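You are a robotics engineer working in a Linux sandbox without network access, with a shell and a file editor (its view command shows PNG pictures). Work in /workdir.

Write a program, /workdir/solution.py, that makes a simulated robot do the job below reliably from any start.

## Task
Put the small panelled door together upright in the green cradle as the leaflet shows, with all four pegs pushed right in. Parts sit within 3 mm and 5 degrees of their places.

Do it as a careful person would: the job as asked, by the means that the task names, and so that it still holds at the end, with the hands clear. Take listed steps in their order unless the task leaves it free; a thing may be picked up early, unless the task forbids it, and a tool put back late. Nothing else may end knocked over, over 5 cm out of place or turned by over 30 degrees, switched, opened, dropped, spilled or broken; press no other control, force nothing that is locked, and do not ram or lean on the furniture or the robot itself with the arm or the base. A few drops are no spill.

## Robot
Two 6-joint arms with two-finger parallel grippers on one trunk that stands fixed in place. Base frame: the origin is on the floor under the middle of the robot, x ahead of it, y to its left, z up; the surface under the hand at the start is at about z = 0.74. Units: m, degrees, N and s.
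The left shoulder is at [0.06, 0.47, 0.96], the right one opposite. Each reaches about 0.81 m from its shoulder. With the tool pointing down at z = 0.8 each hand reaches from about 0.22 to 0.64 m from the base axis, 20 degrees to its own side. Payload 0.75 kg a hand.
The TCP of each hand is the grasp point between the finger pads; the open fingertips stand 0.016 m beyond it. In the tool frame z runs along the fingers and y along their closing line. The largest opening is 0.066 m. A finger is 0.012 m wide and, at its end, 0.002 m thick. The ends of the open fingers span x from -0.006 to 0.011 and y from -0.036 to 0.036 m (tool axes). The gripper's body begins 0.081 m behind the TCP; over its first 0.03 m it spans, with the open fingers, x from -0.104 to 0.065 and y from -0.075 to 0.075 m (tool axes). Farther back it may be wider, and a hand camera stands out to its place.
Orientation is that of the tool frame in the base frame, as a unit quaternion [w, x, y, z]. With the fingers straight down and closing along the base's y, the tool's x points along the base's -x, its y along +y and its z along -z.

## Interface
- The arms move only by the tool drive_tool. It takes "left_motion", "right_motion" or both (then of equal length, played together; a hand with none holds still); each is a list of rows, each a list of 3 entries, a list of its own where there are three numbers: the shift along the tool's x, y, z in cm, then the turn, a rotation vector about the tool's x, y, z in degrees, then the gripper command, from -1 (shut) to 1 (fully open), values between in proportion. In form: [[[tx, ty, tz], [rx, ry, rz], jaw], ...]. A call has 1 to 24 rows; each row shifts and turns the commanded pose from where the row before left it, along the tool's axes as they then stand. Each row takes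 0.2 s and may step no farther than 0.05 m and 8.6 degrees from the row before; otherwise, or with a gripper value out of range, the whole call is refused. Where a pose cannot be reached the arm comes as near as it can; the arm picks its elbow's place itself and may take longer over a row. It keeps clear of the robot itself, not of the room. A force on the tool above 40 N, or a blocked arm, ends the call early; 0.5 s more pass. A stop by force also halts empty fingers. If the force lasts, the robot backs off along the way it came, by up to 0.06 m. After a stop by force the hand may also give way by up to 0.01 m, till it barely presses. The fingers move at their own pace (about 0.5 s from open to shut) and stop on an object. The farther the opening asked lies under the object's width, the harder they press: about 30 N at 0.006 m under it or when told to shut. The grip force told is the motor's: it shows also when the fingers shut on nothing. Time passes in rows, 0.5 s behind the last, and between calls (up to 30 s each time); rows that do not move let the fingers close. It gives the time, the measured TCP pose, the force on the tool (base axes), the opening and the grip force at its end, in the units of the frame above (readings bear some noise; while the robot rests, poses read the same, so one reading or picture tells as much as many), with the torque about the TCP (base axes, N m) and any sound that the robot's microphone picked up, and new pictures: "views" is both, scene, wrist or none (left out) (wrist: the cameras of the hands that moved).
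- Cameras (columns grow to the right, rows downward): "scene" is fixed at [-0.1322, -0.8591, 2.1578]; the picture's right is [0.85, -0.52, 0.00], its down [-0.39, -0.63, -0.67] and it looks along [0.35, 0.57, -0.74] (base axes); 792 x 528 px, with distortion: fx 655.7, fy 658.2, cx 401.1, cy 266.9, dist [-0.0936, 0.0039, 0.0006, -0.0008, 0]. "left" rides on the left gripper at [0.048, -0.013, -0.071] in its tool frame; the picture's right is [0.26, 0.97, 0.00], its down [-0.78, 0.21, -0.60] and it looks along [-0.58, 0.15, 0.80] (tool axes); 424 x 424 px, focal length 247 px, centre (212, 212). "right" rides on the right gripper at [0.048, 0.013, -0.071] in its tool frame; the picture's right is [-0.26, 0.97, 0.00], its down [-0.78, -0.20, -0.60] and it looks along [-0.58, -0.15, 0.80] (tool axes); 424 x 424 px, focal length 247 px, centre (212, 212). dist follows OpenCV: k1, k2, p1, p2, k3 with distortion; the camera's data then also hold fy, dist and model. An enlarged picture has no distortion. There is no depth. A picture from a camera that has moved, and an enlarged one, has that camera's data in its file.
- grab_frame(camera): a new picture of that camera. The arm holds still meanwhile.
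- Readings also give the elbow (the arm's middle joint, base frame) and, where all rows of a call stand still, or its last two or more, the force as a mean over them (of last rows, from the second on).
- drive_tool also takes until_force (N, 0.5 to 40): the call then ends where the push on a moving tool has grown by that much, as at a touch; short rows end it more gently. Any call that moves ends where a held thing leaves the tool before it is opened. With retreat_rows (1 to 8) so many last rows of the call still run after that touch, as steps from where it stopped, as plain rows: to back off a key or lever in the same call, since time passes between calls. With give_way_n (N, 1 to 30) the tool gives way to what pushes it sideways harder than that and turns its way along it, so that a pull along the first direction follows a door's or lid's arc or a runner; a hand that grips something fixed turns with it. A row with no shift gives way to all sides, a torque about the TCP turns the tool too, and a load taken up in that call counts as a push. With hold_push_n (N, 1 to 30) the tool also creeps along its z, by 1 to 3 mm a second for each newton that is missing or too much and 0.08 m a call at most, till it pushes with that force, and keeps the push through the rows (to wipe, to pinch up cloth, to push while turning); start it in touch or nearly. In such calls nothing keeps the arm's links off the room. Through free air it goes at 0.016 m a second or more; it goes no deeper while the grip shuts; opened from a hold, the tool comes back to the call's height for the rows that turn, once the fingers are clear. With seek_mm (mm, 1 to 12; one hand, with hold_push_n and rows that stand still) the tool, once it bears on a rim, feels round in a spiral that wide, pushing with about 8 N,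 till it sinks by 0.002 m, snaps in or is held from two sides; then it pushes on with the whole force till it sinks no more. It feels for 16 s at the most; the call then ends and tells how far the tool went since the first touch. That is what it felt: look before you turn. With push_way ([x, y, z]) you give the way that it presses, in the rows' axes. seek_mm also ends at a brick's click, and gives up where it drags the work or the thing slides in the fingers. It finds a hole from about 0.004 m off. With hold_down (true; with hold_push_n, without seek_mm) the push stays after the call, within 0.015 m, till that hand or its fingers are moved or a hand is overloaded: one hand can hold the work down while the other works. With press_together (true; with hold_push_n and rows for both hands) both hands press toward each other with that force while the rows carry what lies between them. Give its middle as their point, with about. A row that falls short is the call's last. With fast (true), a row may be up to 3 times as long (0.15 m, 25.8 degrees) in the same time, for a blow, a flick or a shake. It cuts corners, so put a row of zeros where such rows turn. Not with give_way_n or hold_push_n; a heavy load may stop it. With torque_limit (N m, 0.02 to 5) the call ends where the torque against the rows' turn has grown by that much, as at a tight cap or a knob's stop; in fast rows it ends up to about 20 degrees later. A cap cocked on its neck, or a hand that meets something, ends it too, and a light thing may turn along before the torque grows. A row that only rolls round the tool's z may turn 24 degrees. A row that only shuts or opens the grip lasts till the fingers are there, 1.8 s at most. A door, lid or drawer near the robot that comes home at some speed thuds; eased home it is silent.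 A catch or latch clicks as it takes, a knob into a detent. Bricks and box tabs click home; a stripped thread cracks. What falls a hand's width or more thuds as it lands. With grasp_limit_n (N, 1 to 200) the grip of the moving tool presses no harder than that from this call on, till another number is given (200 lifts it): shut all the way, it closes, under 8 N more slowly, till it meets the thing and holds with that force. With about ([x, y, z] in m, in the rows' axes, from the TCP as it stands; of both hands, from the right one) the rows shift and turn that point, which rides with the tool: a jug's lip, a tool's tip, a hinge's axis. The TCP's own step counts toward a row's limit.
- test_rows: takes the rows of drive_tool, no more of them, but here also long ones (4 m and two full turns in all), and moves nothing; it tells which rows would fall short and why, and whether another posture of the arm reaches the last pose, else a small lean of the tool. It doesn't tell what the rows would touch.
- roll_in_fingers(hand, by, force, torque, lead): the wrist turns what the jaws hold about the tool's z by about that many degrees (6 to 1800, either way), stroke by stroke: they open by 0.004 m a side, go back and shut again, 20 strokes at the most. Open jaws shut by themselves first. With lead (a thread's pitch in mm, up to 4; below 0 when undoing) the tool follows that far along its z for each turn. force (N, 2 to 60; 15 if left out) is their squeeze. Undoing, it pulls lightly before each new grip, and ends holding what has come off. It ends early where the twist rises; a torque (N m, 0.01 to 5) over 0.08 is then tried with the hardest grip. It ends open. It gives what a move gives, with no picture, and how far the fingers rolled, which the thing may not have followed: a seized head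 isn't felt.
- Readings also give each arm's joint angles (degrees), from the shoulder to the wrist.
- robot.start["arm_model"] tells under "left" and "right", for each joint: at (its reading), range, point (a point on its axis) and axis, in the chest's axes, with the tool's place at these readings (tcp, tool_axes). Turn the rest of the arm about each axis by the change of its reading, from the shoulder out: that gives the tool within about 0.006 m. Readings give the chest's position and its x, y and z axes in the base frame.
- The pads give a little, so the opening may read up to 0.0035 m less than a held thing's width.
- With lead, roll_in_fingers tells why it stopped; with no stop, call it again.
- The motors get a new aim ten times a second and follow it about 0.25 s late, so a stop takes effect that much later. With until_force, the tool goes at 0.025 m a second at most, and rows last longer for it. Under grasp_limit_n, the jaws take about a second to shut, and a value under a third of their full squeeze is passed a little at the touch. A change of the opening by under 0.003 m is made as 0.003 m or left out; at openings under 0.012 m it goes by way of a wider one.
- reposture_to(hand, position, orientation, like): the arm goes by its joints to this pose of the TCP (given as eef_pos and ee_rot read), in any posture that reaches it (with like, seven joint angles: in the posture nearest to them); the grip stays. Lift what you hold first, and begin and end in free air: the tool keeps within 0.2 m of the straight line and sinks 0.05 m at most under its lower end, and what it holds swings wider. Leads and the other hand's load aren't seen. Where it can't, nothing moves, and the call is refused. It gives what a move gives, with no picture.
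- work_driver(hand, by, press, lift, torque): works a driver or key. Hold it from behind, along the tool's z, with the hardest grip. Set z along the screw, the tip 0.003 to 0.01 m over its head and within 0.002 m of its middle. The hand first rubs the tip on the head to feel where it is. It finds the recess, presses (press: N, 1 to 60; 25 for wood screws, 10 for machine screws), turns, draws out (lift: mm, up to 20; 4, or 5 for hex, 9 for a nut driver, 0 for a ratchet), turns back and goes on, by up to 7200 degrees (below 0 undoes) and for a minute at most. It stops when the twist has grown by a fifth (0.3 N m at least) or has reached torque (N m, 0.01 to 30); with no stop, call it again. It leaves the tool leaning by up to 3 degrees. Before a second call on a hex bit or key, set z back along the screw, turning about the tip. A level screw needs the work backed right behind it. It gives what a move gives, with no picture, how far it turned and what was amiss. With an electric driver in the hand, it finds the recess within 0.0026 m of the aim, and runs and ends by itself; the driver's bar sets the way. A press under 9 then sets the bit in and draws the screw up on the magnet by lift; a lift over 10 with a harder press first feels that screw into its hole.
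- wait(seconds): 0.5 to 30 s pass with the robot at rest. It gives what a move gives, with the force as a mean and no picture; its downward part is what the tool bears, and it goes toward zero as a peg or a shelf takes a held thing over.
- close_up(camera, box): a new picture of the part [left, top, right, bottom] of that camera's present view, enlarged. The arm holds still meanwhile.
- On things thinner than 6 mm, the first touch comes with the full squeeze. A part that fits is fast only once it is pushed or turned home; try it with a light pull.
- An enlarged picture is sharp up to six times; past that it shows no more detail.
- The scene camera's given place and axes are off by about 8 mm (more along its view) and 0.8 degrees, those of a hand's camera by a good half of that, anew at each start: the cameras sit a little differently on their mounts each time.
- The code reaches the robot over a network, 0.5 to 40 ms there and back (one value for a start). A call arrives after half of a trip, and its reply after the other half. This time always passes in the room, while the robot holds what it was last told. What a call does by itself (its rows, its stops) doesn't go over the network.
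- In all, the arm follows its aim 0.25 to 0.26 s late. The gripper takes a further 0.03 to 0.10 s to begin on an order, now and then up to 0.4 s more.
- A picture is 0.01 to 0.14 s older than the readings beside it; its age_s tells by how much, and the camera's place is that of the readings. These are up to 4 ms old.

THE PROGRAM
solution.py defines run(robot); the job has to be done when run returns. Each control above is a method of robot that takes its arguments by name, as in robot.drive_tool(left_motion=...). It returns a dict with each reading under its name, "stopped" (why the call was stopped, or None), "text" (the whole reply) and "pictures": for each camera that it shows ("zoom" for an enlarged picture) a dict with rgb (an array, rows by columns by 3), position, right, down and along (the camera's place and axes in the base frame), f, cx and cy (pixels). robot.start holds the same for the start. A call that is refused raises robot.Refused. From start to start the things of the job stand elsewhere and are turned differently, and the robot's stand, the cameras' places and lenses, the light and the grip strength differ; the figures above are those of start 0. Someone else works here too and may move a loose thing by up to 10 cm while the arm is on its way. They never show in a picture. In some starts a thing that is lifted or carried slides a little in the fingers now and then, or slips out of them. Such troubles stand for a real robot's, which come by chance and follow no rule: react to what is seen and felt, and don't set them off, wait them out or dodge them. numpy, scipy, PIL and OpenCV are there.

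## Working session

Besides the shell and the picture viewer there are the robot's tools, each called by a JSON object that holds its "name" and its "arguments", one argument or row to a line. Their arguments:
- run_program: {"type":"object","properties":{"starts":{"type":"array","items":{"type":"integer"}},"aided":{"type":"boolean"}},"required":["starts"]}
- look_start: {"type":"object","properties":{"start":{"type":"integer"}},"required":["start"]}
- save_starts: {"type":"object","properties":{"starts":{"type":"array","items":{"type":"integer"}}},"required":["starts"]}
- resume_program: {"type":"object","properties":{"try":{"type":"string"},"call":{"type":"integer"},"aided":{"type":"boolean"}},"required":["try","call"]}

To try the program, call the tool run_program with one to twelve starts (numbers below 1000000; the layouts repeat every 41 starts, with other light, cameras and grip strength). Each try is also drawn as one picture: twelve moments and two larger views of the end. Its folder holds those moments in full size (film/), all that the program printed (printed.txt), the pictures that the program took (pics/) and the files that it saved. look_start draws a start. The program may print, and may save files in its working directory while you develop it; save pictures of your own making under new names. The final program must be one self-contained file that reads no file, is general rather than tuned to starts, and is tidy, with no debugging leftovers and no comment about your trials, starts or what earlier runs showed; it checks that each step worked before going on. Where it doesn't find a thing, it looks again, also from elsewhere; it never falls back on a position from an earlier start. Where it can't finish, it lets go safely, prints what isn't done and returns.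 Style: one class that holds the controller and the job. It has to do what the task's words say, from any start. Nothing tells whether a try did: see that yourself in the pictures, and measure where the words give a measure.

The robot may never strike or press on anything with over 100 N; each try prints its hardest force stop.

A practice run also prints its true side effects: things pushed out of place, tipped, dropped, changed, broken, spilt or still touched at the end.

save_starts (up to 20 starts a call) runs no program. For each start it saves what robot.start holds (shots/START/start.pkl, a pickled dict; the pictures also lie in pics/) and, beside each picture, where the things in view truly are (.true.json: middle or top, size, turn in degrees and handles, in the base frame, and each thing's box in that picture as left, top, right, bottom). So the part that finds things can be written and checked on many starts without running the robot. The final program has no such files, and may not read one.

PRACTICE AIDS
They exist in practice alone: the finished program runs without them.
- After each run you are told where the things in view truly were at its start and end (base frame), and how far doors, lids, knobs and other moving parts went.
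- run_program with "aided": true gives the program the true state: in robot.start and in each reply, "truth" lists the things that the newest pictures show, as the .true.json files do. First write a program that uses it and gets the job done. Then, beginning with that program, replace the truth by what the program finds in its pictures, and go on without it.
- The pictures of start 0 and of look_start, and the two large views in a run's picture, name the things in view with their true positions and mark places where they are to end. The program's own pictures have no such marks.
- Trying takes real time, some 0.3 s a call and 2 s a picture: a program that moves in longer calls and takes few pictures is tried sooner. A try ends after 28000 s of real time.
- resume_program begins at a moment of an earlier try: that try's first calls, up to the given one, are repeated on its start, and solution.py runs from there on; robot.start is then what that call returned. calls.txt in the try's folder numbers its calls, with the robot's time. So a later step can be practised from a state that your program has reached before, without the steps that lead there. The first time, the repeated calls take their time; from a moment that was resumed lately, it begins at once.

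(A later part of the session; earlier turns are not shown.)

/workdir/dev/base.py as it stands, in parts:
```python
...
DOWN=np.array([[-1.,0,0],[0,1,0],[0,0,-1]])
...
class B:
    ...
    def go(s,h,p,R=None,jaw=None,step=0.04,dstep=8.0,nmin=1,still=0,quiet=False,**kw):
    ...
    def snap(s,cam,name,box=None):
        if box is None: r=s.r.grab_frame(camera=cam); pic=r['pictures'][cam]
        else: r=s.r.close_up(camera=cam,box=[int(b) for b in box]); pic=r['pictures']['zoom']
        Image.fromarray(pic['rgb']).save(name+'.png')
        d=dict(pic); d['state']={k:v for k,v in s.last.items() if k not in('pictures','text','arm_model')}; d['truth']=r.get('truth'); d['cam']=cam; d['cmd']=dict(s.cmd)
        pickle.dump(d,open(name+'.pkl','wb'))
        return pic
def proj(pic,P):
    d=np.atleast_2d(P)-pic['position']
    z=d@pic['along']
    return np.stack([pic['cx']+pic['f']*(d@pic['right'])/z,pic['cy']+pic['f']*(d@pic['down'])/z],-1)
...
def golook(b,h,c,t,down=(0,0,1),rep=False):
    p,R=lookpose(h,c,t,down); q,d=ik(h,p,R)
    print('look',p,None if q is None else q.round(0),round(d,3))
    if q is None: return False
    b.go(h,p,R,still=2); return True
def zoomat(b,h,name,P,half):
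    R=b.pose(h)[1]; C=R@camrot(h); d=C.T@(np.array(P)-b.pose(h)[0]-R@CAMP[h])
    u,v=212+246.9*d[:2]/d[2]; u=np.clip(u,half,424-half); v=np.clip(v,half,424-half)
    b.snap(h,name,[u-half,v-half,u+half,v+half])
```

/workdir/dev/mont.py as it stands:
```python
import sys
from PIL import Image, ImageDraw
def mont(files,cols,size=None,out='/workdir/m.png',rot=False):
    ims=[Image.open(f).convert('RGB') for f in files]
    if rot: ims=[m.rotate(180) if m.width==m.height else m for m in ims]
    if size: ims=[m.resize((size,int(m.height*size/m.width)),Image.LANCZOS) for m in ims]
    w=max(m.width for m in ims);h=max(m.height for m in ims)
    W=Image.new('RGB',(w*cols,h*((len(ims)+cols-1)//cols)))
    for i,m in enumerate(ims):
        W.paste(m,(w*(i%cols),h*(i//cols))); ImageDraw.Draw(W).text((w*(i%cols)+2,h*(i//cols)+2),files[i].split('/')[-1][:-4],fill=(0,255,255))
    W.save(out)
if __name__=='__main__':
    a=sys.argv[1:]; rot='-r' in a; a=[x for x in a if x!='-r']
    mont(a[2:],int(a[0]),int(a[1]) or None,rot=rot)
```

View /workdir/m.png

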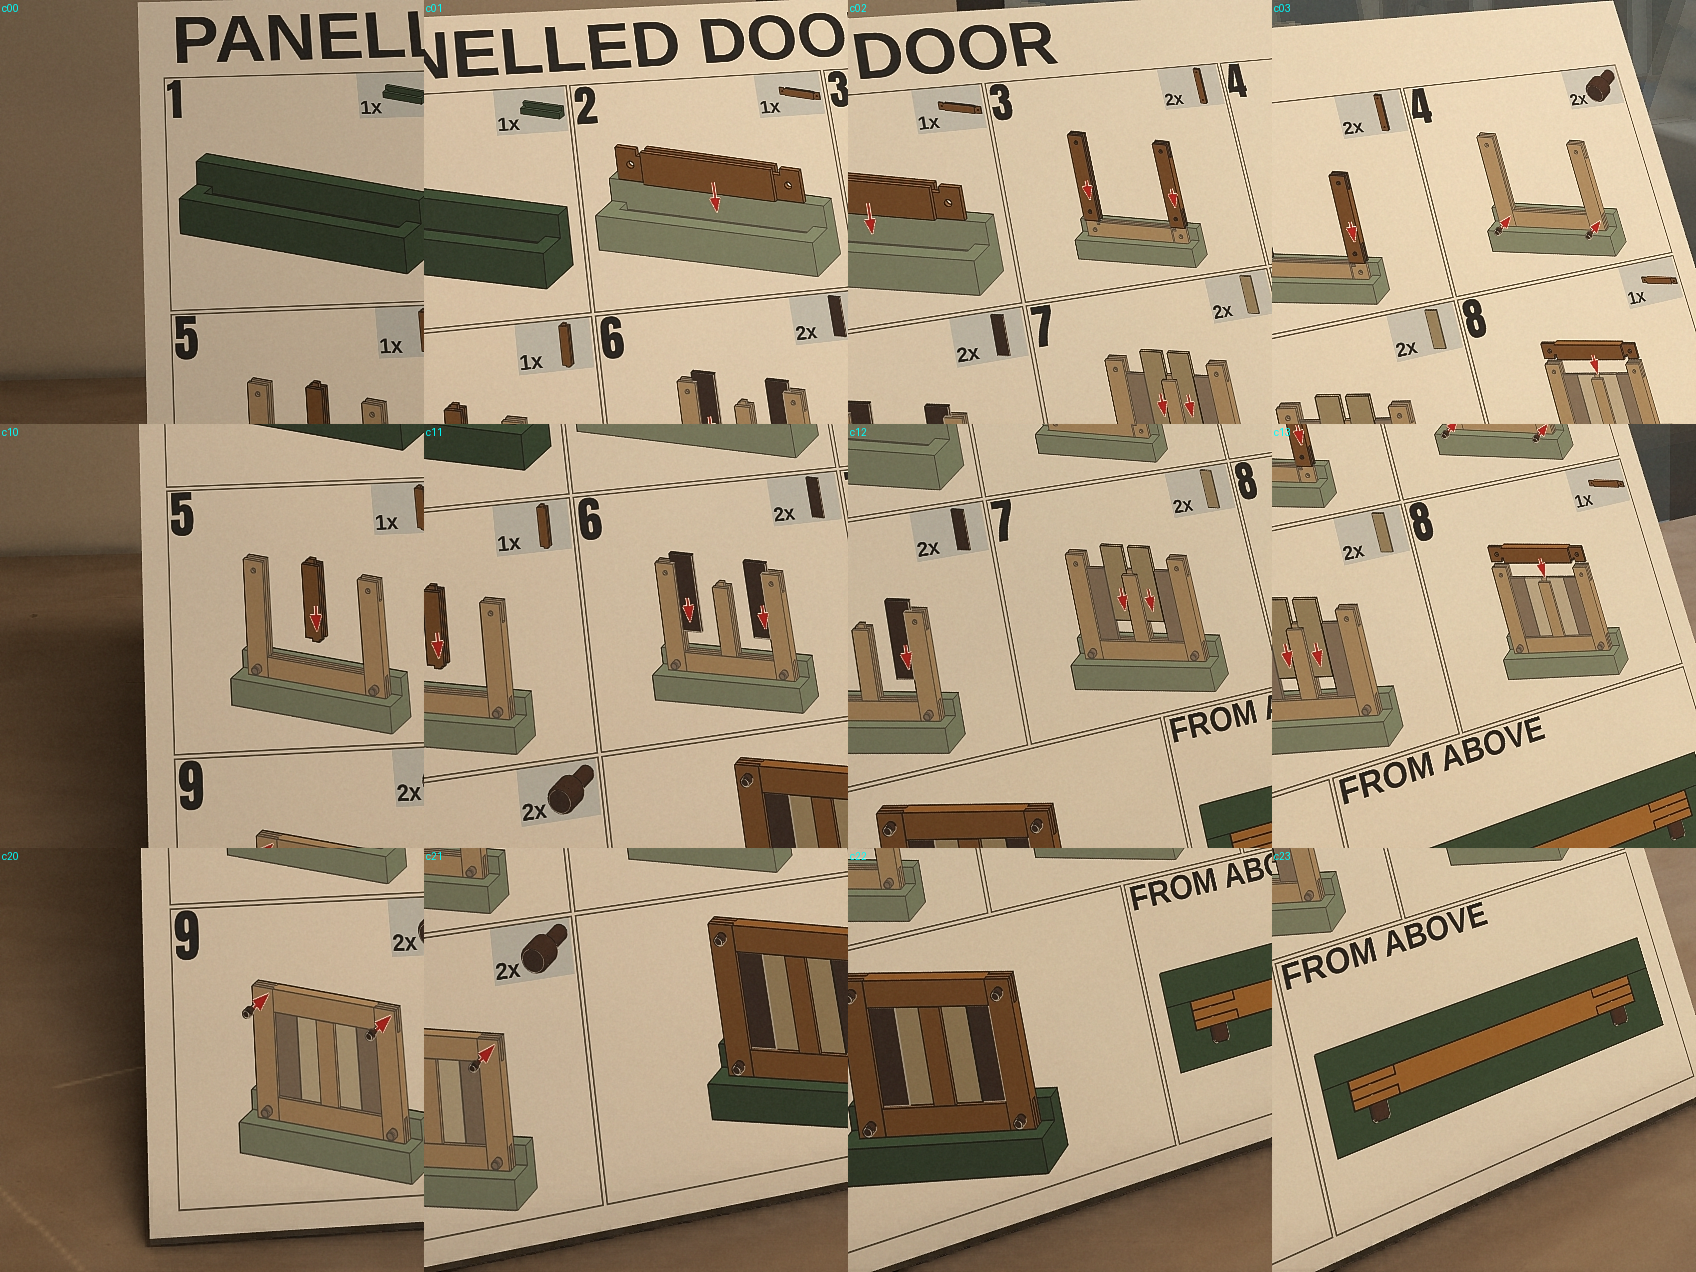

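```bash
cd /workdir; cat > dev/e3.py <<'EOF'
def run(robot):
    b=B(robot)
    b.go('right',[0.30,-0.35,1.05],DOWN)
    h='left'
    def v(name,c,t,zs,down=(0,0,1),h='left',lift=0.06):
        c=np.array(c);t=np.array(t)
        a=t-c; d=np.linalg.norm(a); a/=d
        r=np.cross(down,a); r/=np.linalg.norm(r); dn=np.cross(a,r)
        if not golook(b,h,c,t+dn*d*0.3,down): return
        b.snap(h,name)
        for i,(P,half) in enumerate(zs): zoomat(b,h,f'{name}_{i}',P,half)
    v('a',[0.40,0.30,1.08],[0.56,0.30,0.93],[([0.56,0.37,0.95],45),([0.56,0.295,0.95],45),([0.56,0.225,0.89],45),([0.56,0.26,0.79],60)])
    v('b',[0.53,0.30,1.16],[0.56,0.30,0.95],[([0.56,0.37,0.96],45),([0.56,0.295,0.96],45),([0.56,0.225,0.9],40)],down=(1,0,0))
    v('c',[0.43,0.12,1.05],[0.56,0.28,0.88],[([0.56,0.295,0.94],45),([0.56,0.225,0.89],45),([0.56,0.26,0.79],60)])
    v('d',[0.30,0.20,0.90],[0.43,0.27,0.78],[([0.43,0.255,0.78],40),([0.43,0.205,0.78],40)])
    v('e',[0.27,0.17,0.88],[0.42,0.10,0.78],[([0.42,0.125,0.78],45),([0.355,0.125,0.78],60),([0.5,0.14,0.79],60)])
    v('f',[0.39,0.10,1.0],[0.42,0.08,0.78],[([0.42,0.125,0.8],40),([0.42,0.02,0.8],40),([0.355,0.125,0.78],40),([0.52,0.14,0.8],50)],down=(1,0,0))
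    v('g',[0.42,0.04,0.98],[0.52,0.09,0.80],[([0.52,0.14,0.8],50),([0.52,0.02,0.8],50)],down=(1,0,0))
    b.go('left',[0.35,0.3,1.1],DOWN)
    v('h',[0.39,-0.10,1.0],[0.46,-0.08,0.78],[([0.42,-0.085,0.8],40),([0.42,0.02,0.8],40),([0.52,-0.11,0.8],50)],down=(1,0,0),h='right')
    v('i',[0.33,-0.25,1.02],[0.52,-0.25,0.83],[([0.49,-0.205,0.79],40),([0.49,-0.295,0.9],40),([0.52,-0.11,0.8],50)],h='right')
    v('j',[0.28,-0.16,0.88],[0.42,-0.08,0.78],[([0.42,-0.085,0.78],45),([0.355,-0.085,0.78],60),([0.5,-0.11,0.79],60)],h='right')
    b.go('right',[0.30,-0.35,1.05],DOWN)
    b.snap('scene','sc')
    for i,bx in enumerate([(385,245,455,315),(425,295,495,365),(350,160,420,240),(455,345,535,425),(320,230,380,290)]): b.snap('scene',f'sc_{i}',bx)
EOF
cat dev/base.py dev/e3.py > solution.py
```

```text
(no output)
```

{"name": "run_program", "arguments": {
  "starts": [0],
  "aided": true
}}

```text
start 0: the program ran to its end; ended at 31 s after 50 calls; force stops 0; side effects: none; picture: runs/005_start0/film.png
truly, at the start (base frame, m): wide bottom rail middle [0.42, 0.02, 0.781], turned -90.0 degrees; narrow top rail middle [0.355, 0.02, 0.777], turned -90.0 degrees; oak stile middle [0.56, 0.37, 0.864], turned -90.0 degrees; oak stile middle [0.56, 0.295, 0.864], turned -90.0 degrees; oak muntin middle [0.56, 0.225, 0.832], turned -90.0 degrees; walnut panel middle [0.49, -0.205, 0.833], turned -90.0 degrees; maple panel middle [0.49, -0.295, 0.833], turned -90.0 degrees; maple panel middle [0.57, -0.205, 0.833], turned -90.0 degrees; walnut panel middle [0.57, -0.295, 0.833], turned -90.0 degrees; walnut peg middle [0.43, 0.355, 0.775], turned -90.0 degrees; walnut peg middle [0.43, 0.305, 0.775], turned -90.0 degrees; walnut peg middle [0.43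, 0.255, 0.775], turned -90.0 degrees; walnut peg middle [0.43, 0.205, 0.775], turned -90.0 degrees; door cradle middle [0.52, 0.02, 0.797], turned -90.0 degrees; panelled door kit board middle [0.47, 0.02, 0.767], turned -90.0 degrees
truly, at the end (base frame, m): wide bottom rail middle [0.42, 0.02, 0.781], turned -90.0 degrees; narrow top rail middle [0.355, 0.02, 0.777], turned -90.0 degrees; oak stile middle [0.56, 0.37, 0.864], turned -90.0 degrees; oak stile middle [0.56, 0.295, 0.864], turned -90.0 degrees; oak muntin middle [0.56, 0.225, 0.832], turned -90.0 degrees; walnut panel middle [0.49, -0.205, 0.833], turned -90.0 degrees; maple panel middle [0.49, -0.295, 0.833], turned -90.0 degrees; maple panel middle [0.57, -0.205, 0.833], turned -90.0 degrees; walnut panel middle [0.57, -0.295, 0.833], turned -90.0 degrees; walnut peg middle [0.43, 0.355, 0.775], turned -90.0 degrees; walnut peg middle [0.43, 0.305, 0.775], turned -90.0 degrees; walnut peg middle [0.43, 0.255, 0.775], turned -90.0 degrees; walnut peg middle [0.43, 0.205, 0.775], turned -90.0 degrees; door cradle middle [0.52, 0.02, 0.797], turned -90.0 degrees
right t 2.0 cmd [ 0.3  -0.35  1.05] err mm [ 0.9 -0.1 -3.1] deg [ 0.57  0.11 -0.34] F [3.6, 2.1, 1.9] w 0.066 q [26.0, -17.1, 0.0, 110.5, 0.6, 86.5, 26.2]
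look [0.4765 0.3002 1.0392] [ 27.   2.   0.  96. -14.  59.  17.] 0.449
left t 3.7 cmd [0.4765 0.3002 1.0392] err mm [ 1.2 -1.5  2. ] deg [-0.48 -0.08  0.07] F [2.2, -1.6, 2.9] w 0.066 q [27.5, 2.2, 0.0, 95.2, -13.7, 58.9, 17.4]
look [0.5642 0.3002 1.0803] None 0.652
look [0.4796 0.1814 1.0142] [ 46.  32.   0.  57. -30.  94.  81.] 0.559
left t 7.0 cmd [0.4796 0.1814 1.0142] err mm [ 0.7  1.9 -1. ] deg [ 0.3   0.43 -0.18] F [-6.5, 6.8, -2.6] w 0.066 q [45.7, 32.6, 0.0, 56.5, -30.3, 94.5, 80.0]
look [0.3696 0.2378 0.8647] [ 52.  14.   0. 117. -41.  51.  93.] 0.364
left t 9.7 cmd [0.3696 0.2378 0.8647] err mm [ 0.2  0.4 -2.1] deg [ 0.23 -0.04  0.06] F [4.4, -3.7, -2.4] w 0.066 q [52.1, 14.8, 0.0, 117.3, -41.2, 50.5, 93.1]
look [0.3456 0.135  0.856 ] [ 59.  14.   0. 124. -71.  22.  82.] 0.334
left t 12.4 cmd [0.3456 0.135  0.856 ] err mm [ 3.1 -0.7  3.8] deg [ 0.11 -0.55  0.49] F [-0.2, -0.5, 0.6] w 0.066 q [58.6, 14.1, 0.0, 123.7, -69.7, 22.4, 80.7]
look [0.4236 0.093  0.9204] [42. 41.  0. 54. 12. 90. 26.] 0.564
left t 15.5 cmd [0.4236 0.093  0.9204] err mm [-0.1  1.3  1.6] deg [ 0.44 -0.25 -0.61] F [-6.4, 6.5, -0.2] w 0.066 q [41.6, 41.4, 0.0, 54.0, 11.4, 90.6, 25.2]
look [0.4794 0.0571 0.9192] None 0.626
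left t 18.5 cmd [0.35 0.3  1.1 ] err mm [ 2.3 -3.  -2.4] deg [-0.23  0.11 -0.34] F [4.5, -4.0, 2.5] w 0.066 q [30.5, -3.5, 0.0, 86.9, 0.3, 96.6, 30.2]
look [ 0.4368 -0.0936  0.9273] [43. 37.  0. 60.  5. 81. 27.] 0.551
right t 21.0 cmd [ 0.4368 -0.0936  0.9273] err mm [-1.5 -0.7  2.3] deg [ 0.    0.11 -0.67] F [-5.4, -7.1, -2.0] w 0.066 q [43.0, 36.6, 0.0, 60.5, 5.6, 81.1, 27.9]
look [ 0.4051 -0.2502  0.9768] [ 40.  -0.   0. 110. -20.  52.  35.] 0.394
right t 23.6 cmd [ 0.4051 -0.2502  0.9768] err mm [-0.5  2.  -2.4] deg [0.01 0.98 0.33] F [3.3, 2.9, 0.4] w 0.066 q [40.0, 0.4, 0.0, 109.6, -19.1, 52.5, 34.2]
look [ 0.3522 -0.119   0.8551] [ 57.  16.   0. 121. -66.  18.  72.] 0.347
right t 26.2 cmd [ 0.3522 -0.119   0.8551] err mm [ 3.7 -0.1  7.4] deg [ 0.7  -0.35 -0.34] F [0.0, 0.4, 2.3] w 0.066 q [57.0, 15.1, 0.0, 121.0, -64.1, 18.4, 70.3]
right t 29.0 cmd [ 0.3  -0.35  1.05] err mm [-5.9 -1.1 -6. ] deg [0.23 0.46 0.11] F [-0.5, 0.6, -3.2] w 0.066 q [26.7, -17.9, 0.0, 111.7, 0.3, 86.5, 26.4]
```

```bash
cd /workdir/runs/005_start0; python3 ../../dev/mont.py 4 0 -r a_0.png a_2.png c_0.png c_1.png c_2.png d_0.png e_0.png e_1.png e_2.png f_0.png f_1.png f_3.png h_2.png i_0.png j_0.png j_2.png
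```

```text
(no output)
```

View /workdir/m.png

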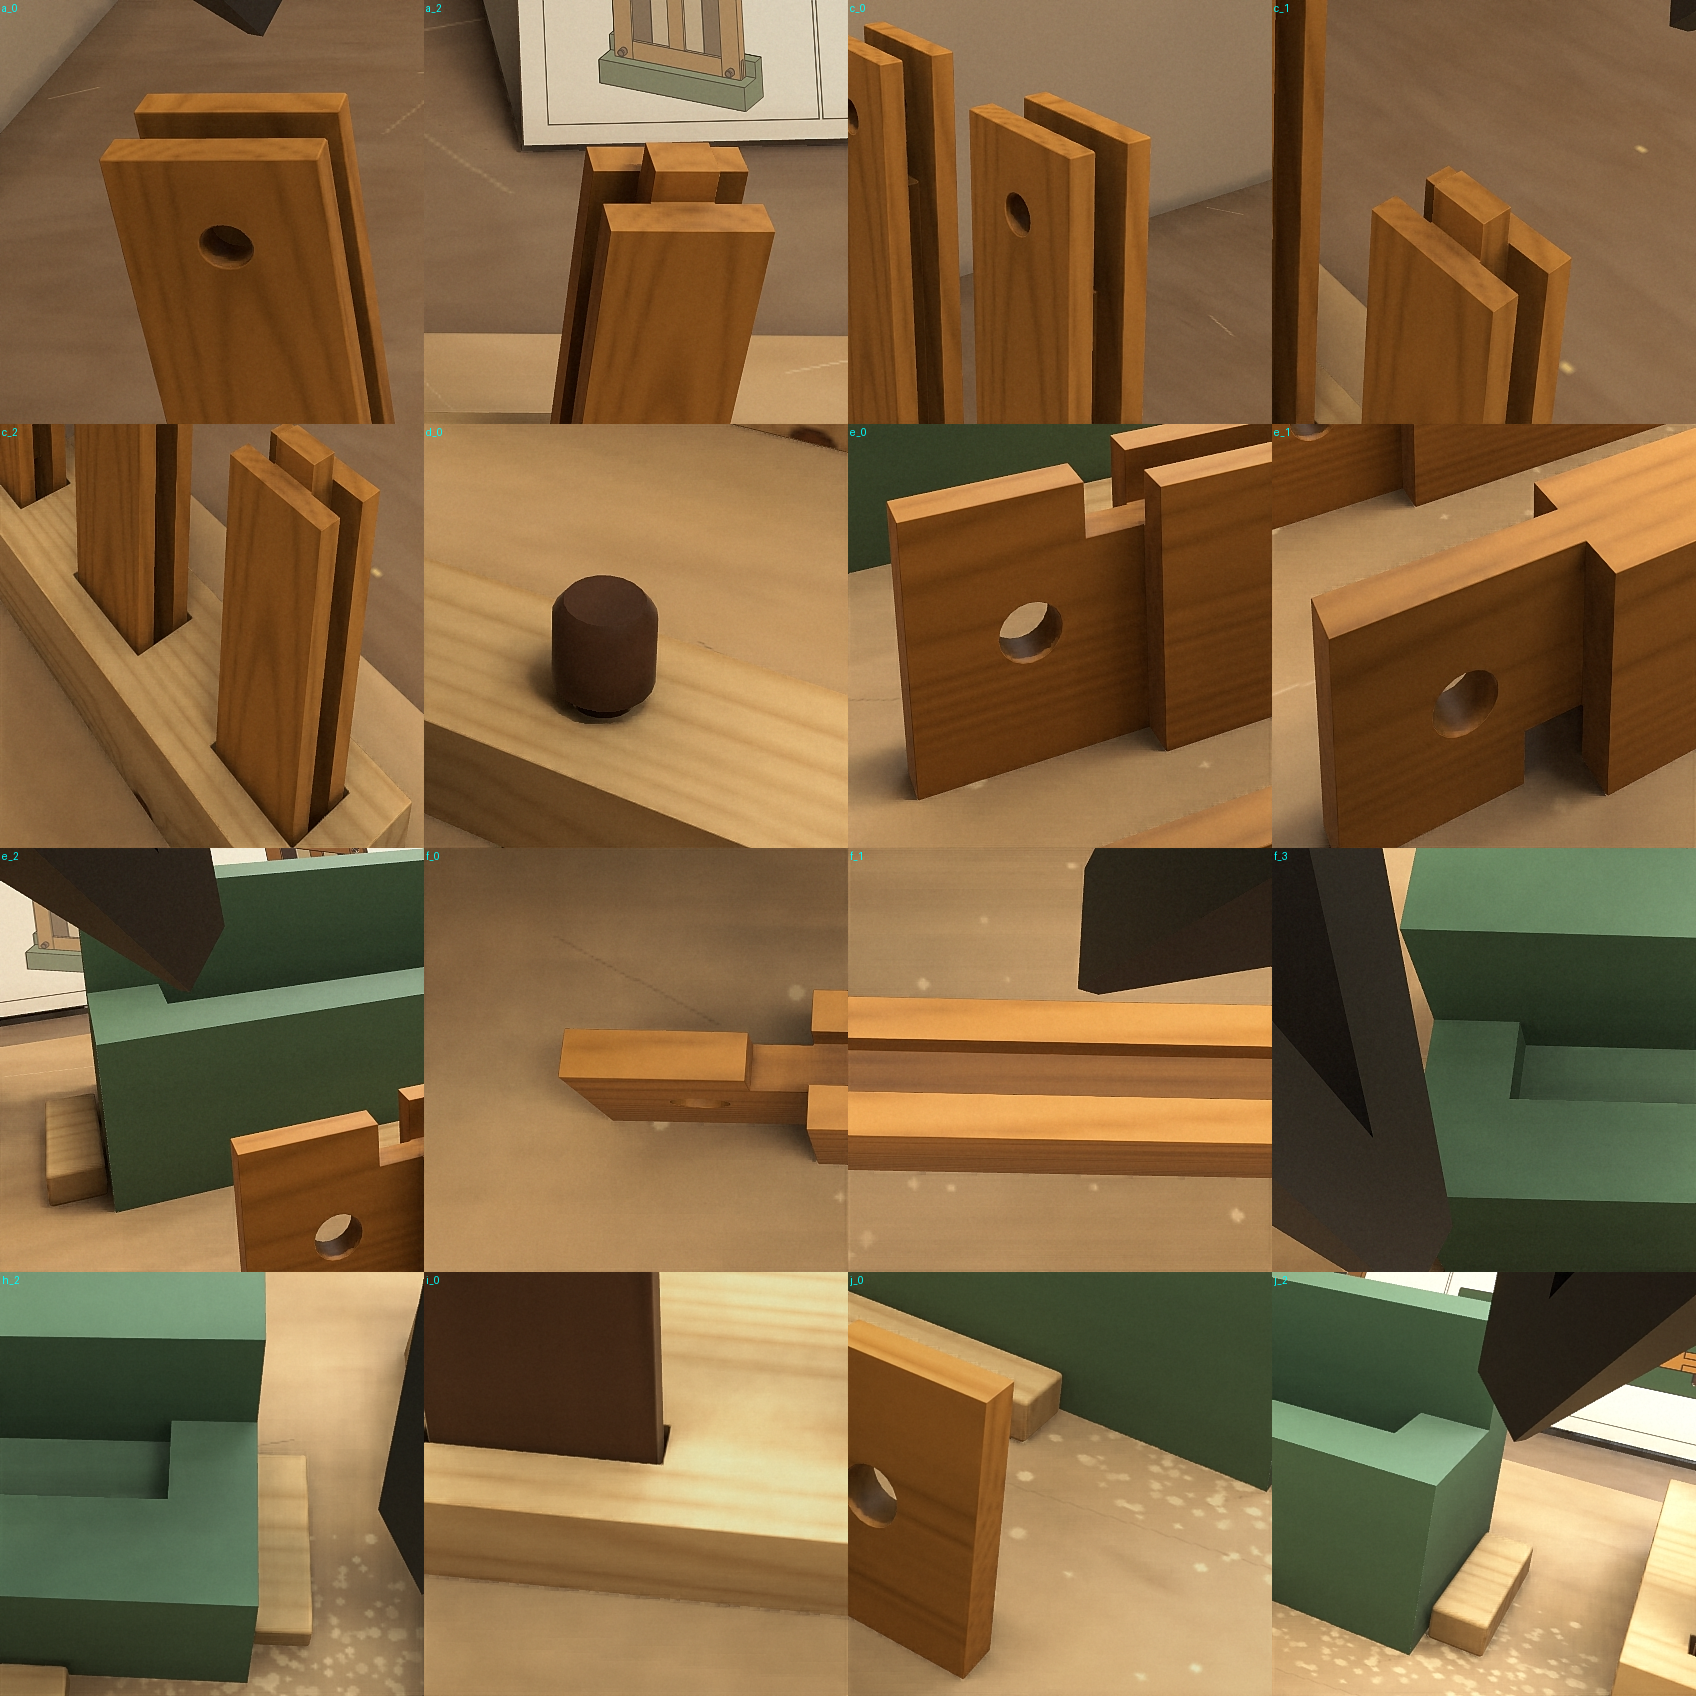

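```bash
cd /workdir/dev; cat > vis0.py <<'EOF'
import numpy as np, cv2, pickle
from scipy.spatial.transform import Rotation as Rot
def T_(R=None,p=None):
    T=np.eye(4)
    if R is not None: T[:3,:3]=R
    if p is not None: T[:3,3]=p
    return T
def inv(T): return T_(T[:3,:3].T,-T[:3,:3].T@T[:3,3])
def ap(T,P): return P@T[:3,:3].T+T[:3,3]
def ex(v): return T_(Rot.from_rotvec(v[3:]).as_matrix(),v[:3])
class Shape:
    def __init__(s,add,cut=(),rings=()):
        add=np.array(add,float).reshape(-1,3,2); cut=np.array(cut,float).reshape(-1,3,2)
        al=np.concatenate([add,cut]); g=[np.unique(al[:,k].round(6)) for k in range(3)]
        mid=np.stack(np.meshgrid(*[(a[1:]+a[:-1])/2 for a in g],indexing='ij'),-1)
        ins=lambda B:((mid[...,None,:]>B[:,:,0])&(mid[...,None,:]<B[:,:,1])).all(-1).any(-1)
        occ=ins(add)&~ins(cut); E=[]; K=[]
        for k in range(3):
            i,j=(k+1)%3,(k+2)%3
            o=np.pad(occ.transpose(i,j,k),1).astype(int)
            n=o[1:,1:]+o[1:,:-1]+o[:-1,1:]+o[:-1,:-1]
            for kind in (1,3):
                d=np.diff((n==kind).astype(int),axis=2)
                for (a,b,c),(_,_,e) in zip(np.argwhere(d==1),np.argwhere(d==-1)):
                    p=np.zeros((2,3)); p[:,i]=g[i][a]; p[:,j]=g[j][b]; p[:,k]=g[k][c],g[k][e]; E.append(p); K.append(kind)
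        for c,k,r in rings:
            a=np.linspace(0,2*np.pi,17); P=np.tile(np.array(c,float),(17,1)); P[:,(k+1)%3]+=r*np.cos(a); P[:,(k+2)%3]+=r*np.sin(a)
            E+=list(np.stack([P[:-1],P[1:]],1)); K+=[0]*16
        s.edges=np.array(E); s.kind=np.array(K); B=[]; left=occ.copy()
        for a in np.argwhere(occ):
            if not left[tuple(a)]: continue
            lo=a.copy(); hi=a+1
            for k in (2,1,0):
                while hi[k]<occ.shape[k]:
                    h=hi.copy(); h[k]+=1
                    if not occ[lo[0]:h[0],lo[1]:h[1],lo[2]:h[2]].all(): break
                    hi=h
            left[lo[0]:hi[0],lo[1]:hi[1],lo[2]:hi[2]]=False
            B.append([[g[k][lo[k]],g[k][hi[k]]] for k in range(3)])
        s.boxes=np.array(B)
class View:
    def __init__(s,pic):
        s.f=pic['f']; s.fy=pic.get('fy',pic['f']); s.c=np.array([pic['cx'],pic['cy']])-0.5; s.rgb=pic['rgb']
        if pic.get('dist') is not None:
            Km=np.array([[s.f,0,s.c[0]],[0,s.fy,s.c[1]],[0,0,1]]); Kn=Km.copy(); Kn[1,1]=s.f
            s.rgb=cv2.undistort(s.rgb,Km,np.array(pic['dist'],float),None,Kn)
        R=np.stack([pic['right'],pic['down'],pic['along']],1); U,_,V=np.linalg.svd(R)
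        s.T=T_(U@V,np.array(pic['position'])*1000)
        s.h,s.w=s.rgb.shape[:2]
        s.img=cv2.GaussianBlur(np.log(s.rgb.astype(np.float32)+20),(0,0),0.7)
    def px(s,P): return s.c+s.f*P[...,:2]/P[...,2:]
def hidden(P,bodies):
    hid=np.zeros(len(P),bool)
    for sh,T in bodies:
        Ti=inv(T); o=Ti[:3,3]; d=P@Ti[:3,:3].T; d[np.abs(d)<1e-9]=1e-9
        a=(sh.boxes[:,:,0]+.03-o)/d[:,None]; b=(sh.boxes[:,:,1]-.03-o)/d[:,None]
        t0=np.minimum(a,b).max(2); t1=np.maximum(a,b).min(2)
        hid|=((t0<t1)&(t1>0)&(t0<1)).any(1)
    return hid
def samples(v,bodies,step=6):
    """bodies: (shape, pose in camera). returns body idx, edge idx, fraction"""
    out=[]
    for bi,(sh,T) in enumerate(bodies):
        E=ap(T,sh.edges); lo=np.zeros(len(E)); hi=np.ones(len(E))
        for n in ([v.f,0,v.c[0]-3],[-v.f,0,v.w-4-v.c[0]],[0,v.f,v.c[1]-3],[0,-v.f,v.h-4-v.c[1]]):
            a,b=(E@np.array(n)).T; t=a/np.where(a==b,1e-9,a-b)
            lo=np.where(a<0,np.maximum(lo,np.where(b<0,2,t)),lo); hi=np.where((b<0)&(a>=0),np.minimum(hi,t),hi)
        for e in np.flatnonzero(hi>lo):
            A=E[e,0]+lo[e]*(E[e,1]-E[e,0]); B=E[e,0]+hi[e]*(E[e,1]-E[e,0])
            L=np.linalg.norm(v.px(A)-v.px(B)); n=int(L/step+0.5)
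            if n==0: continue
            u=(np.arange(n)+.5)/n; u=u*A[2]/(u*A[2]+(1-u)*B[2])
            out.append(np.stack([np.full(n,bi),np.full(n,e),lo[e]+u*(hi[e]-lo[e])],1))
    if not out: return np.zeros((0,3))
    S=np.concatenate(out); P,_=points(S,bodies)
    return S[~hidden(P,bodies)]
def points(S,bodies):
    P=np.zeros((len(S),3)); D=P.copy()
    for bi,(sh,T) in enumerate(bodies):
        m=S[:,0]==bi
        if not m.any(): continue
        E=sh.edges[S[m,1].astype(int)]; d=E[:,1]-E[:,0]
        P[m]=ap(T,E[:,0]+d*S[m,2:]); D[m]=d@T[:3,:3].T
    return P,D
def normals(P,D):
    t=D[:,:2]*P[:,2:]-P[:,:2]*D[:,2:]; t/=np.linalg.norm(t,axis=1,keepdims=True)+1e-12
    return np.stack([-t[:,1],t[:,0]],1)
def profile(v,uv,n,r):
    k=np.arange(-r-1,r+2); t=np.stack([n[:,1],-n[:,0]],1); acc=0
    for a in (-2,-1,0,1,2):
        q=(uv[:,None]+k[:,None]*n[:,None]+a*t[:,None]).astype(np.float32)
        acc=acc+cv2.remap(v.img,q[...,0],q[...,1],cv2.INTER_LINEAR,borderMode=cv2.BORDER_REPLICATE)
    return np.linalg.norm(acc[:,2:]-acc[:,:-2],axis=2)/10
def search(v,uv,n,r,thr=0.02):
    g=profile(v,uv,n,r+1); k=np.arange(-r,r+1); c=g[:,1:-1]
    pk=(c>=g[:,:-2])&(c>g[:,2:])&(c>thr)
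    sc=pk*np.sqrt(np.minimum(c,0.3))*np.exp(-.5*(k/(0.6*r))**2); i=sc.argmax(1); a=np.arange(len(i))
    l,m,h=g[a,i],g[a,i+1],g[a,i+2]
    return k[i]+0.5*(l-h)/np.minimum(l-2*m+h,-1e-9),sc.max(1)>0,m
def draw(v,bodies,scale=1,rot=True,step=3):
    im=cv2.resize(v.rgb,None,fx=scale,fy=scale,interpolation=cv2.INTER_CUBIC).copy()
    S=samples(v,bodies,step); uv=(v.px(points(S,bodies)[0])+.5)*scale-.5
    for u in uv: cv2.circle(im,tuple((u*16).round().astype(int).tolist()),8,(0,255,255),-1,cv2.LINE_AA,4)
    return im[::-1,::-1].copy() if rot and v.w==v.h else im
def coarse(v,bodies,deg=7):
    """best turn of the camera"""
    S=samples(v,bodies,5); P,D=points(S,bodies)
    gx=cv2.Sobel(v.img,cv2.CV_32F,1,0)/8; gy=cv2.Sobel(v.img,cv2.CV_32F,0,1)/8
    M=[]
    for a in np.arange(8)*np.pi/8:
        g=np.linalg.norm(gx*np.cos(a)+gy*np.sin(a),axis=2); o=np.linalg.norm(-gx*np.sin(a)+gy*np.cos(a),axis=2)
        g=np.minimum(np.maximum(g-o,0),0.08).astype(np.float32); M.append(cv2.GaussianBlur(cv2.dilate(g,np.ones((3,3))),(0,0),1.5))
    M=np.array(M); n=normals(P,D); ai=np.round(np.arctan2(n[:,1],n[:,0])/(np.pi/8)).astype(int)%8
    st=2.0/v.f; r=np.arange(-np.radians(deg),np.radians(deg),st); best=(-1,)
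    for c in np.radians(np.arange(-deg*.7,deg*.7+.1,1)):
        W=np.stack(np.meshgrid(r,r,[c]),-1).reshape(-1,3); R=Rot.from_rotvec(W).as_matrix()
        uv=v.px(np.einsum('rij,nj->rni',R,P)).round().astype(int)
        ok=(uv[...,0]>=0)&(uv[...,0]<v.w)&(uv[...,1]>=0)&(uv[...,1]<v.h)
        sc=(M[ai,uv[...,1].clip(0,v.h-1),uv[...,0].clip(0,v.w-1)]*ok).mean(1); i=sc.argmax()
        if sc[i]>best[0]: best=(sc[i],R[i])
    return T_(best[1])
def refine(views,bodies,X,radii=(8,6,4,3,2,2),sig=(15,0.1)):
    """views: (view, pose of first camera in this camera); bodies in world; X world in first camera"""
    X0=X.copy()
    for r in radii:
        Js=[];rs=[];ws=[]
        for v,A in views:
            bs=[(sh,A@X@T) for sh,T in bodies]; S=samples(v,bs)
            if len(S)==0: continue
            P,D=points(S,bs); n=normals(P,D); rr=int(r*(v.f/views[0][0].f)**.7)
            d,ok,g=search(v,v.px(P),n,rr)
            a=np.concatenate([n,-(n*P[:,:2]).sum(1,keepdims=True)/P[:,2:]],1)*v.f/P[:,2:]
            a=a@A[:3,:3]; P0=ap(inv(A),P)
            Js.append(np.concatenate([a,np.cross(P0,a)],1)[ok]/rr); rs.append(d[ok]/rr)
        J=np.concatenate(Js); d=np.concatenate(rs); x=np.zeros(6)
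        Dl=X@inv(X0); x0=np.r_[Dl[:3,3],Rot.from_matrix(Dl[:3,:3]).as_rotvec()]; Pr=np.diag(1/np.repeat(sig,3)**2)
        for it in range(6):
            e=d-J@x; w=1/(1+(e/0.25)**2)**2*16
            x=np.linalg.solve(J.T@(J*w[:,None])+Pr,J.T@(w*d)-Pr@x0)
        X=ex(x)@X
    return X,np.mean(np.abs(e)<0.4)
EOF
cat > model0.py <<'EOF'
from vis0 import *
P0=dict(cw=35,cl=145,ch=75,cf=50,pf=10.5,pb=10.5,pl=125.5,pz=40,
 tt=3.25,g=3.75,gd=8,sh=89,nt=98,hr=4.2,hy=107,bh=44,th=36,bhz=22,thz=18,
 sg=3.75,sgd=8,sw=18,st=10,ss=36,shz=192,mg=3.75,mgd=8,mt=3.4,mz=8,mw=15,mtw=7,
 sx0=20,sx1=60,sy0=175,sy1=385,sz=35,px0=-50,px1=70,py0=-350,py1=-190,pzz=35,kx0=-105,kx1=-75,ky0=165,ky1=355,kz=14,
 bx0=-210,bx1=110,by=390,fx0=-48,fy=100,fz=10,ey=158,ex_=25,pt=3.5,pw=22.5,ph=146,rt=10)
def model(p):
    class O: pass
    o=O(); o.__dict__.update(p); B={}
    def put(n,sh,x,y,z=0): B[n]=(sh,T_(None,[x,y,z]))
    put('board',Shape([[o.bx0,o.bx1,-o.by,o.by,-18,0]]),0,0)
    put('srack',Shape([[o.sx0,o.sx1,o.sy0,o.sy1,0,o.sz]]),0,0)
    put('prack',Shape([[o.px0,o.px1,o.py0,o.py1,0,o.pzz]]),0,0)
    put('krack',Shape([[o.kx0,o.kx1,o.ky0,o.ky1,0,o.kz]]),0,0)
    put('stop',Shape([[o.fx0,-35.5,-o.fy,o.fy,0,o.fz],[-o.ex_,o.ex_,145.5,o.ey,0,o.fz],[-o.ex_,o.ex_,-o.ey,-145.5,0,o.fz]]),0,0)
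    put('cradle',Shape([[-o.cw,o.cw,-o.cl,o.cl,0,o.cf],[o.pb,o.cw,-o.cl,o.cl,0,o.ch]],[[-o.pf,o.pb,-o.pl,o.pl,o.pz,100]]),0,0)
    put('brail',Shape([[-o.rt,o.rt,-o.sh,o.sh,0,o.bh],[-o.tt,o.tt,-125,125,0,o.bh]],[[-o.g,o.g,-o.nt,o.nt,o.bh-o.gd,50]],[([-o.tt,s*o.hy,o.bhz],0,o.hr) for s in(1,-1)]),-100,0)
    put('trail',Shape([[-o.rt,o.rt,-o.sh,o.sh,0,o.th],[-o.tt,o.tt,-125,125,0,o.th]],[[-o.g,o.g,-o.nt,o.nt,-1,o.gd]],[([-o.tt,s*o.hy,o.thz],0,o.hr) for s in(1,-1)]),-165,0)
    st=Shape([[-o.st,o.st,-o.sw,o.sw,0,210]],[[-o.sg,o.sg,-20,20,210-o.ss,211],[-o.sg,o.sg,-20,20,-1,44],[-o.sg,o.sg,-20,-o.sw+o.sgd,-1,211]],[([-o.st,0,o.shz],0,o.hr)])
    put('s1',st,40,350); put('s2',st,40,275)
    put('mun',Shape([[-o.st,-o.mg,-o.mw,o.mw,o.mz,146-o.mz],[o.mg,o.st,-o.mw,o.mw,o.mz,146-o.mz],[-o.mg,o.mg,-o.mtw,o.mtw,0,146]]),40,205)
    pn=Shape([[-o.pt,o.pt,-o.pw,o.pw,0,o.ph]])
    for i,(x,y) in enumerate([(-30,-225),(-30,-315),(50,-225),(50,-315)]): put(f'p{i}',pn,x,y)
    return B
EOF
cat > t2.py <<'EOF'
from model0 import *
from PIL import Image
import sys,time
B=list(model(P0).values()); W=T_(None,[520,20,759])
ims=[]
for n in sys.argv[1:]:
    v=View(pickle.load(open(f'/workdir/runs/005_start0/{n}.pkl','rb')))
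    X=inv(v.T)@W; X0=X; t=time.time()
    X=coarse(v,[(s,X@T) for s,T in B],6 if n!='sc' else 2)@X; t1=time.time()
    X,q=refine([(v,np.eye(4))],B,X)
    D=inv(X)@X0
    print(n,round(q,2),(inv(X)[:3,3]-inv(X0)[:3,3]).round(1),Rot.from_matrix(D[:3,:3]).as_rotvec(degrees=True).round(2),t1-t,time.time()-t1)
    im=draw(v,[(s,X@T) for s,T in B],2)
    if n=='sc': im=im[200:1048,400:1248]
    ims.append(im)
Image.fromarray(np.vstack([np.hstack(ims[i:i+2]) for i in range(0,len(ims),2)])).save('/workdir/m.png')
EOF
python3 t2.py sc c d i
```

```text
sc 0.69 [-4.3  2.   1.5] [-0.84 -0.61 -0.4 ] 1.7599883079528809 0.3001530170440674
c 0.8 [-0.7 -8.8 -3.3] [ 1.98 -3.2   1.65] 1.436542272567749 0.23375892639160156
d 0.65 [-3.  -4.6 -3.2] [ 0.85 -2.72 -0.4 ] 1.9419670104980469 0.24659442901611328
i 0.66 [  4.3 -12.8   0.7] [-3.68  2.17  3.25] 1.197563648223877 0.1766529083251953
```

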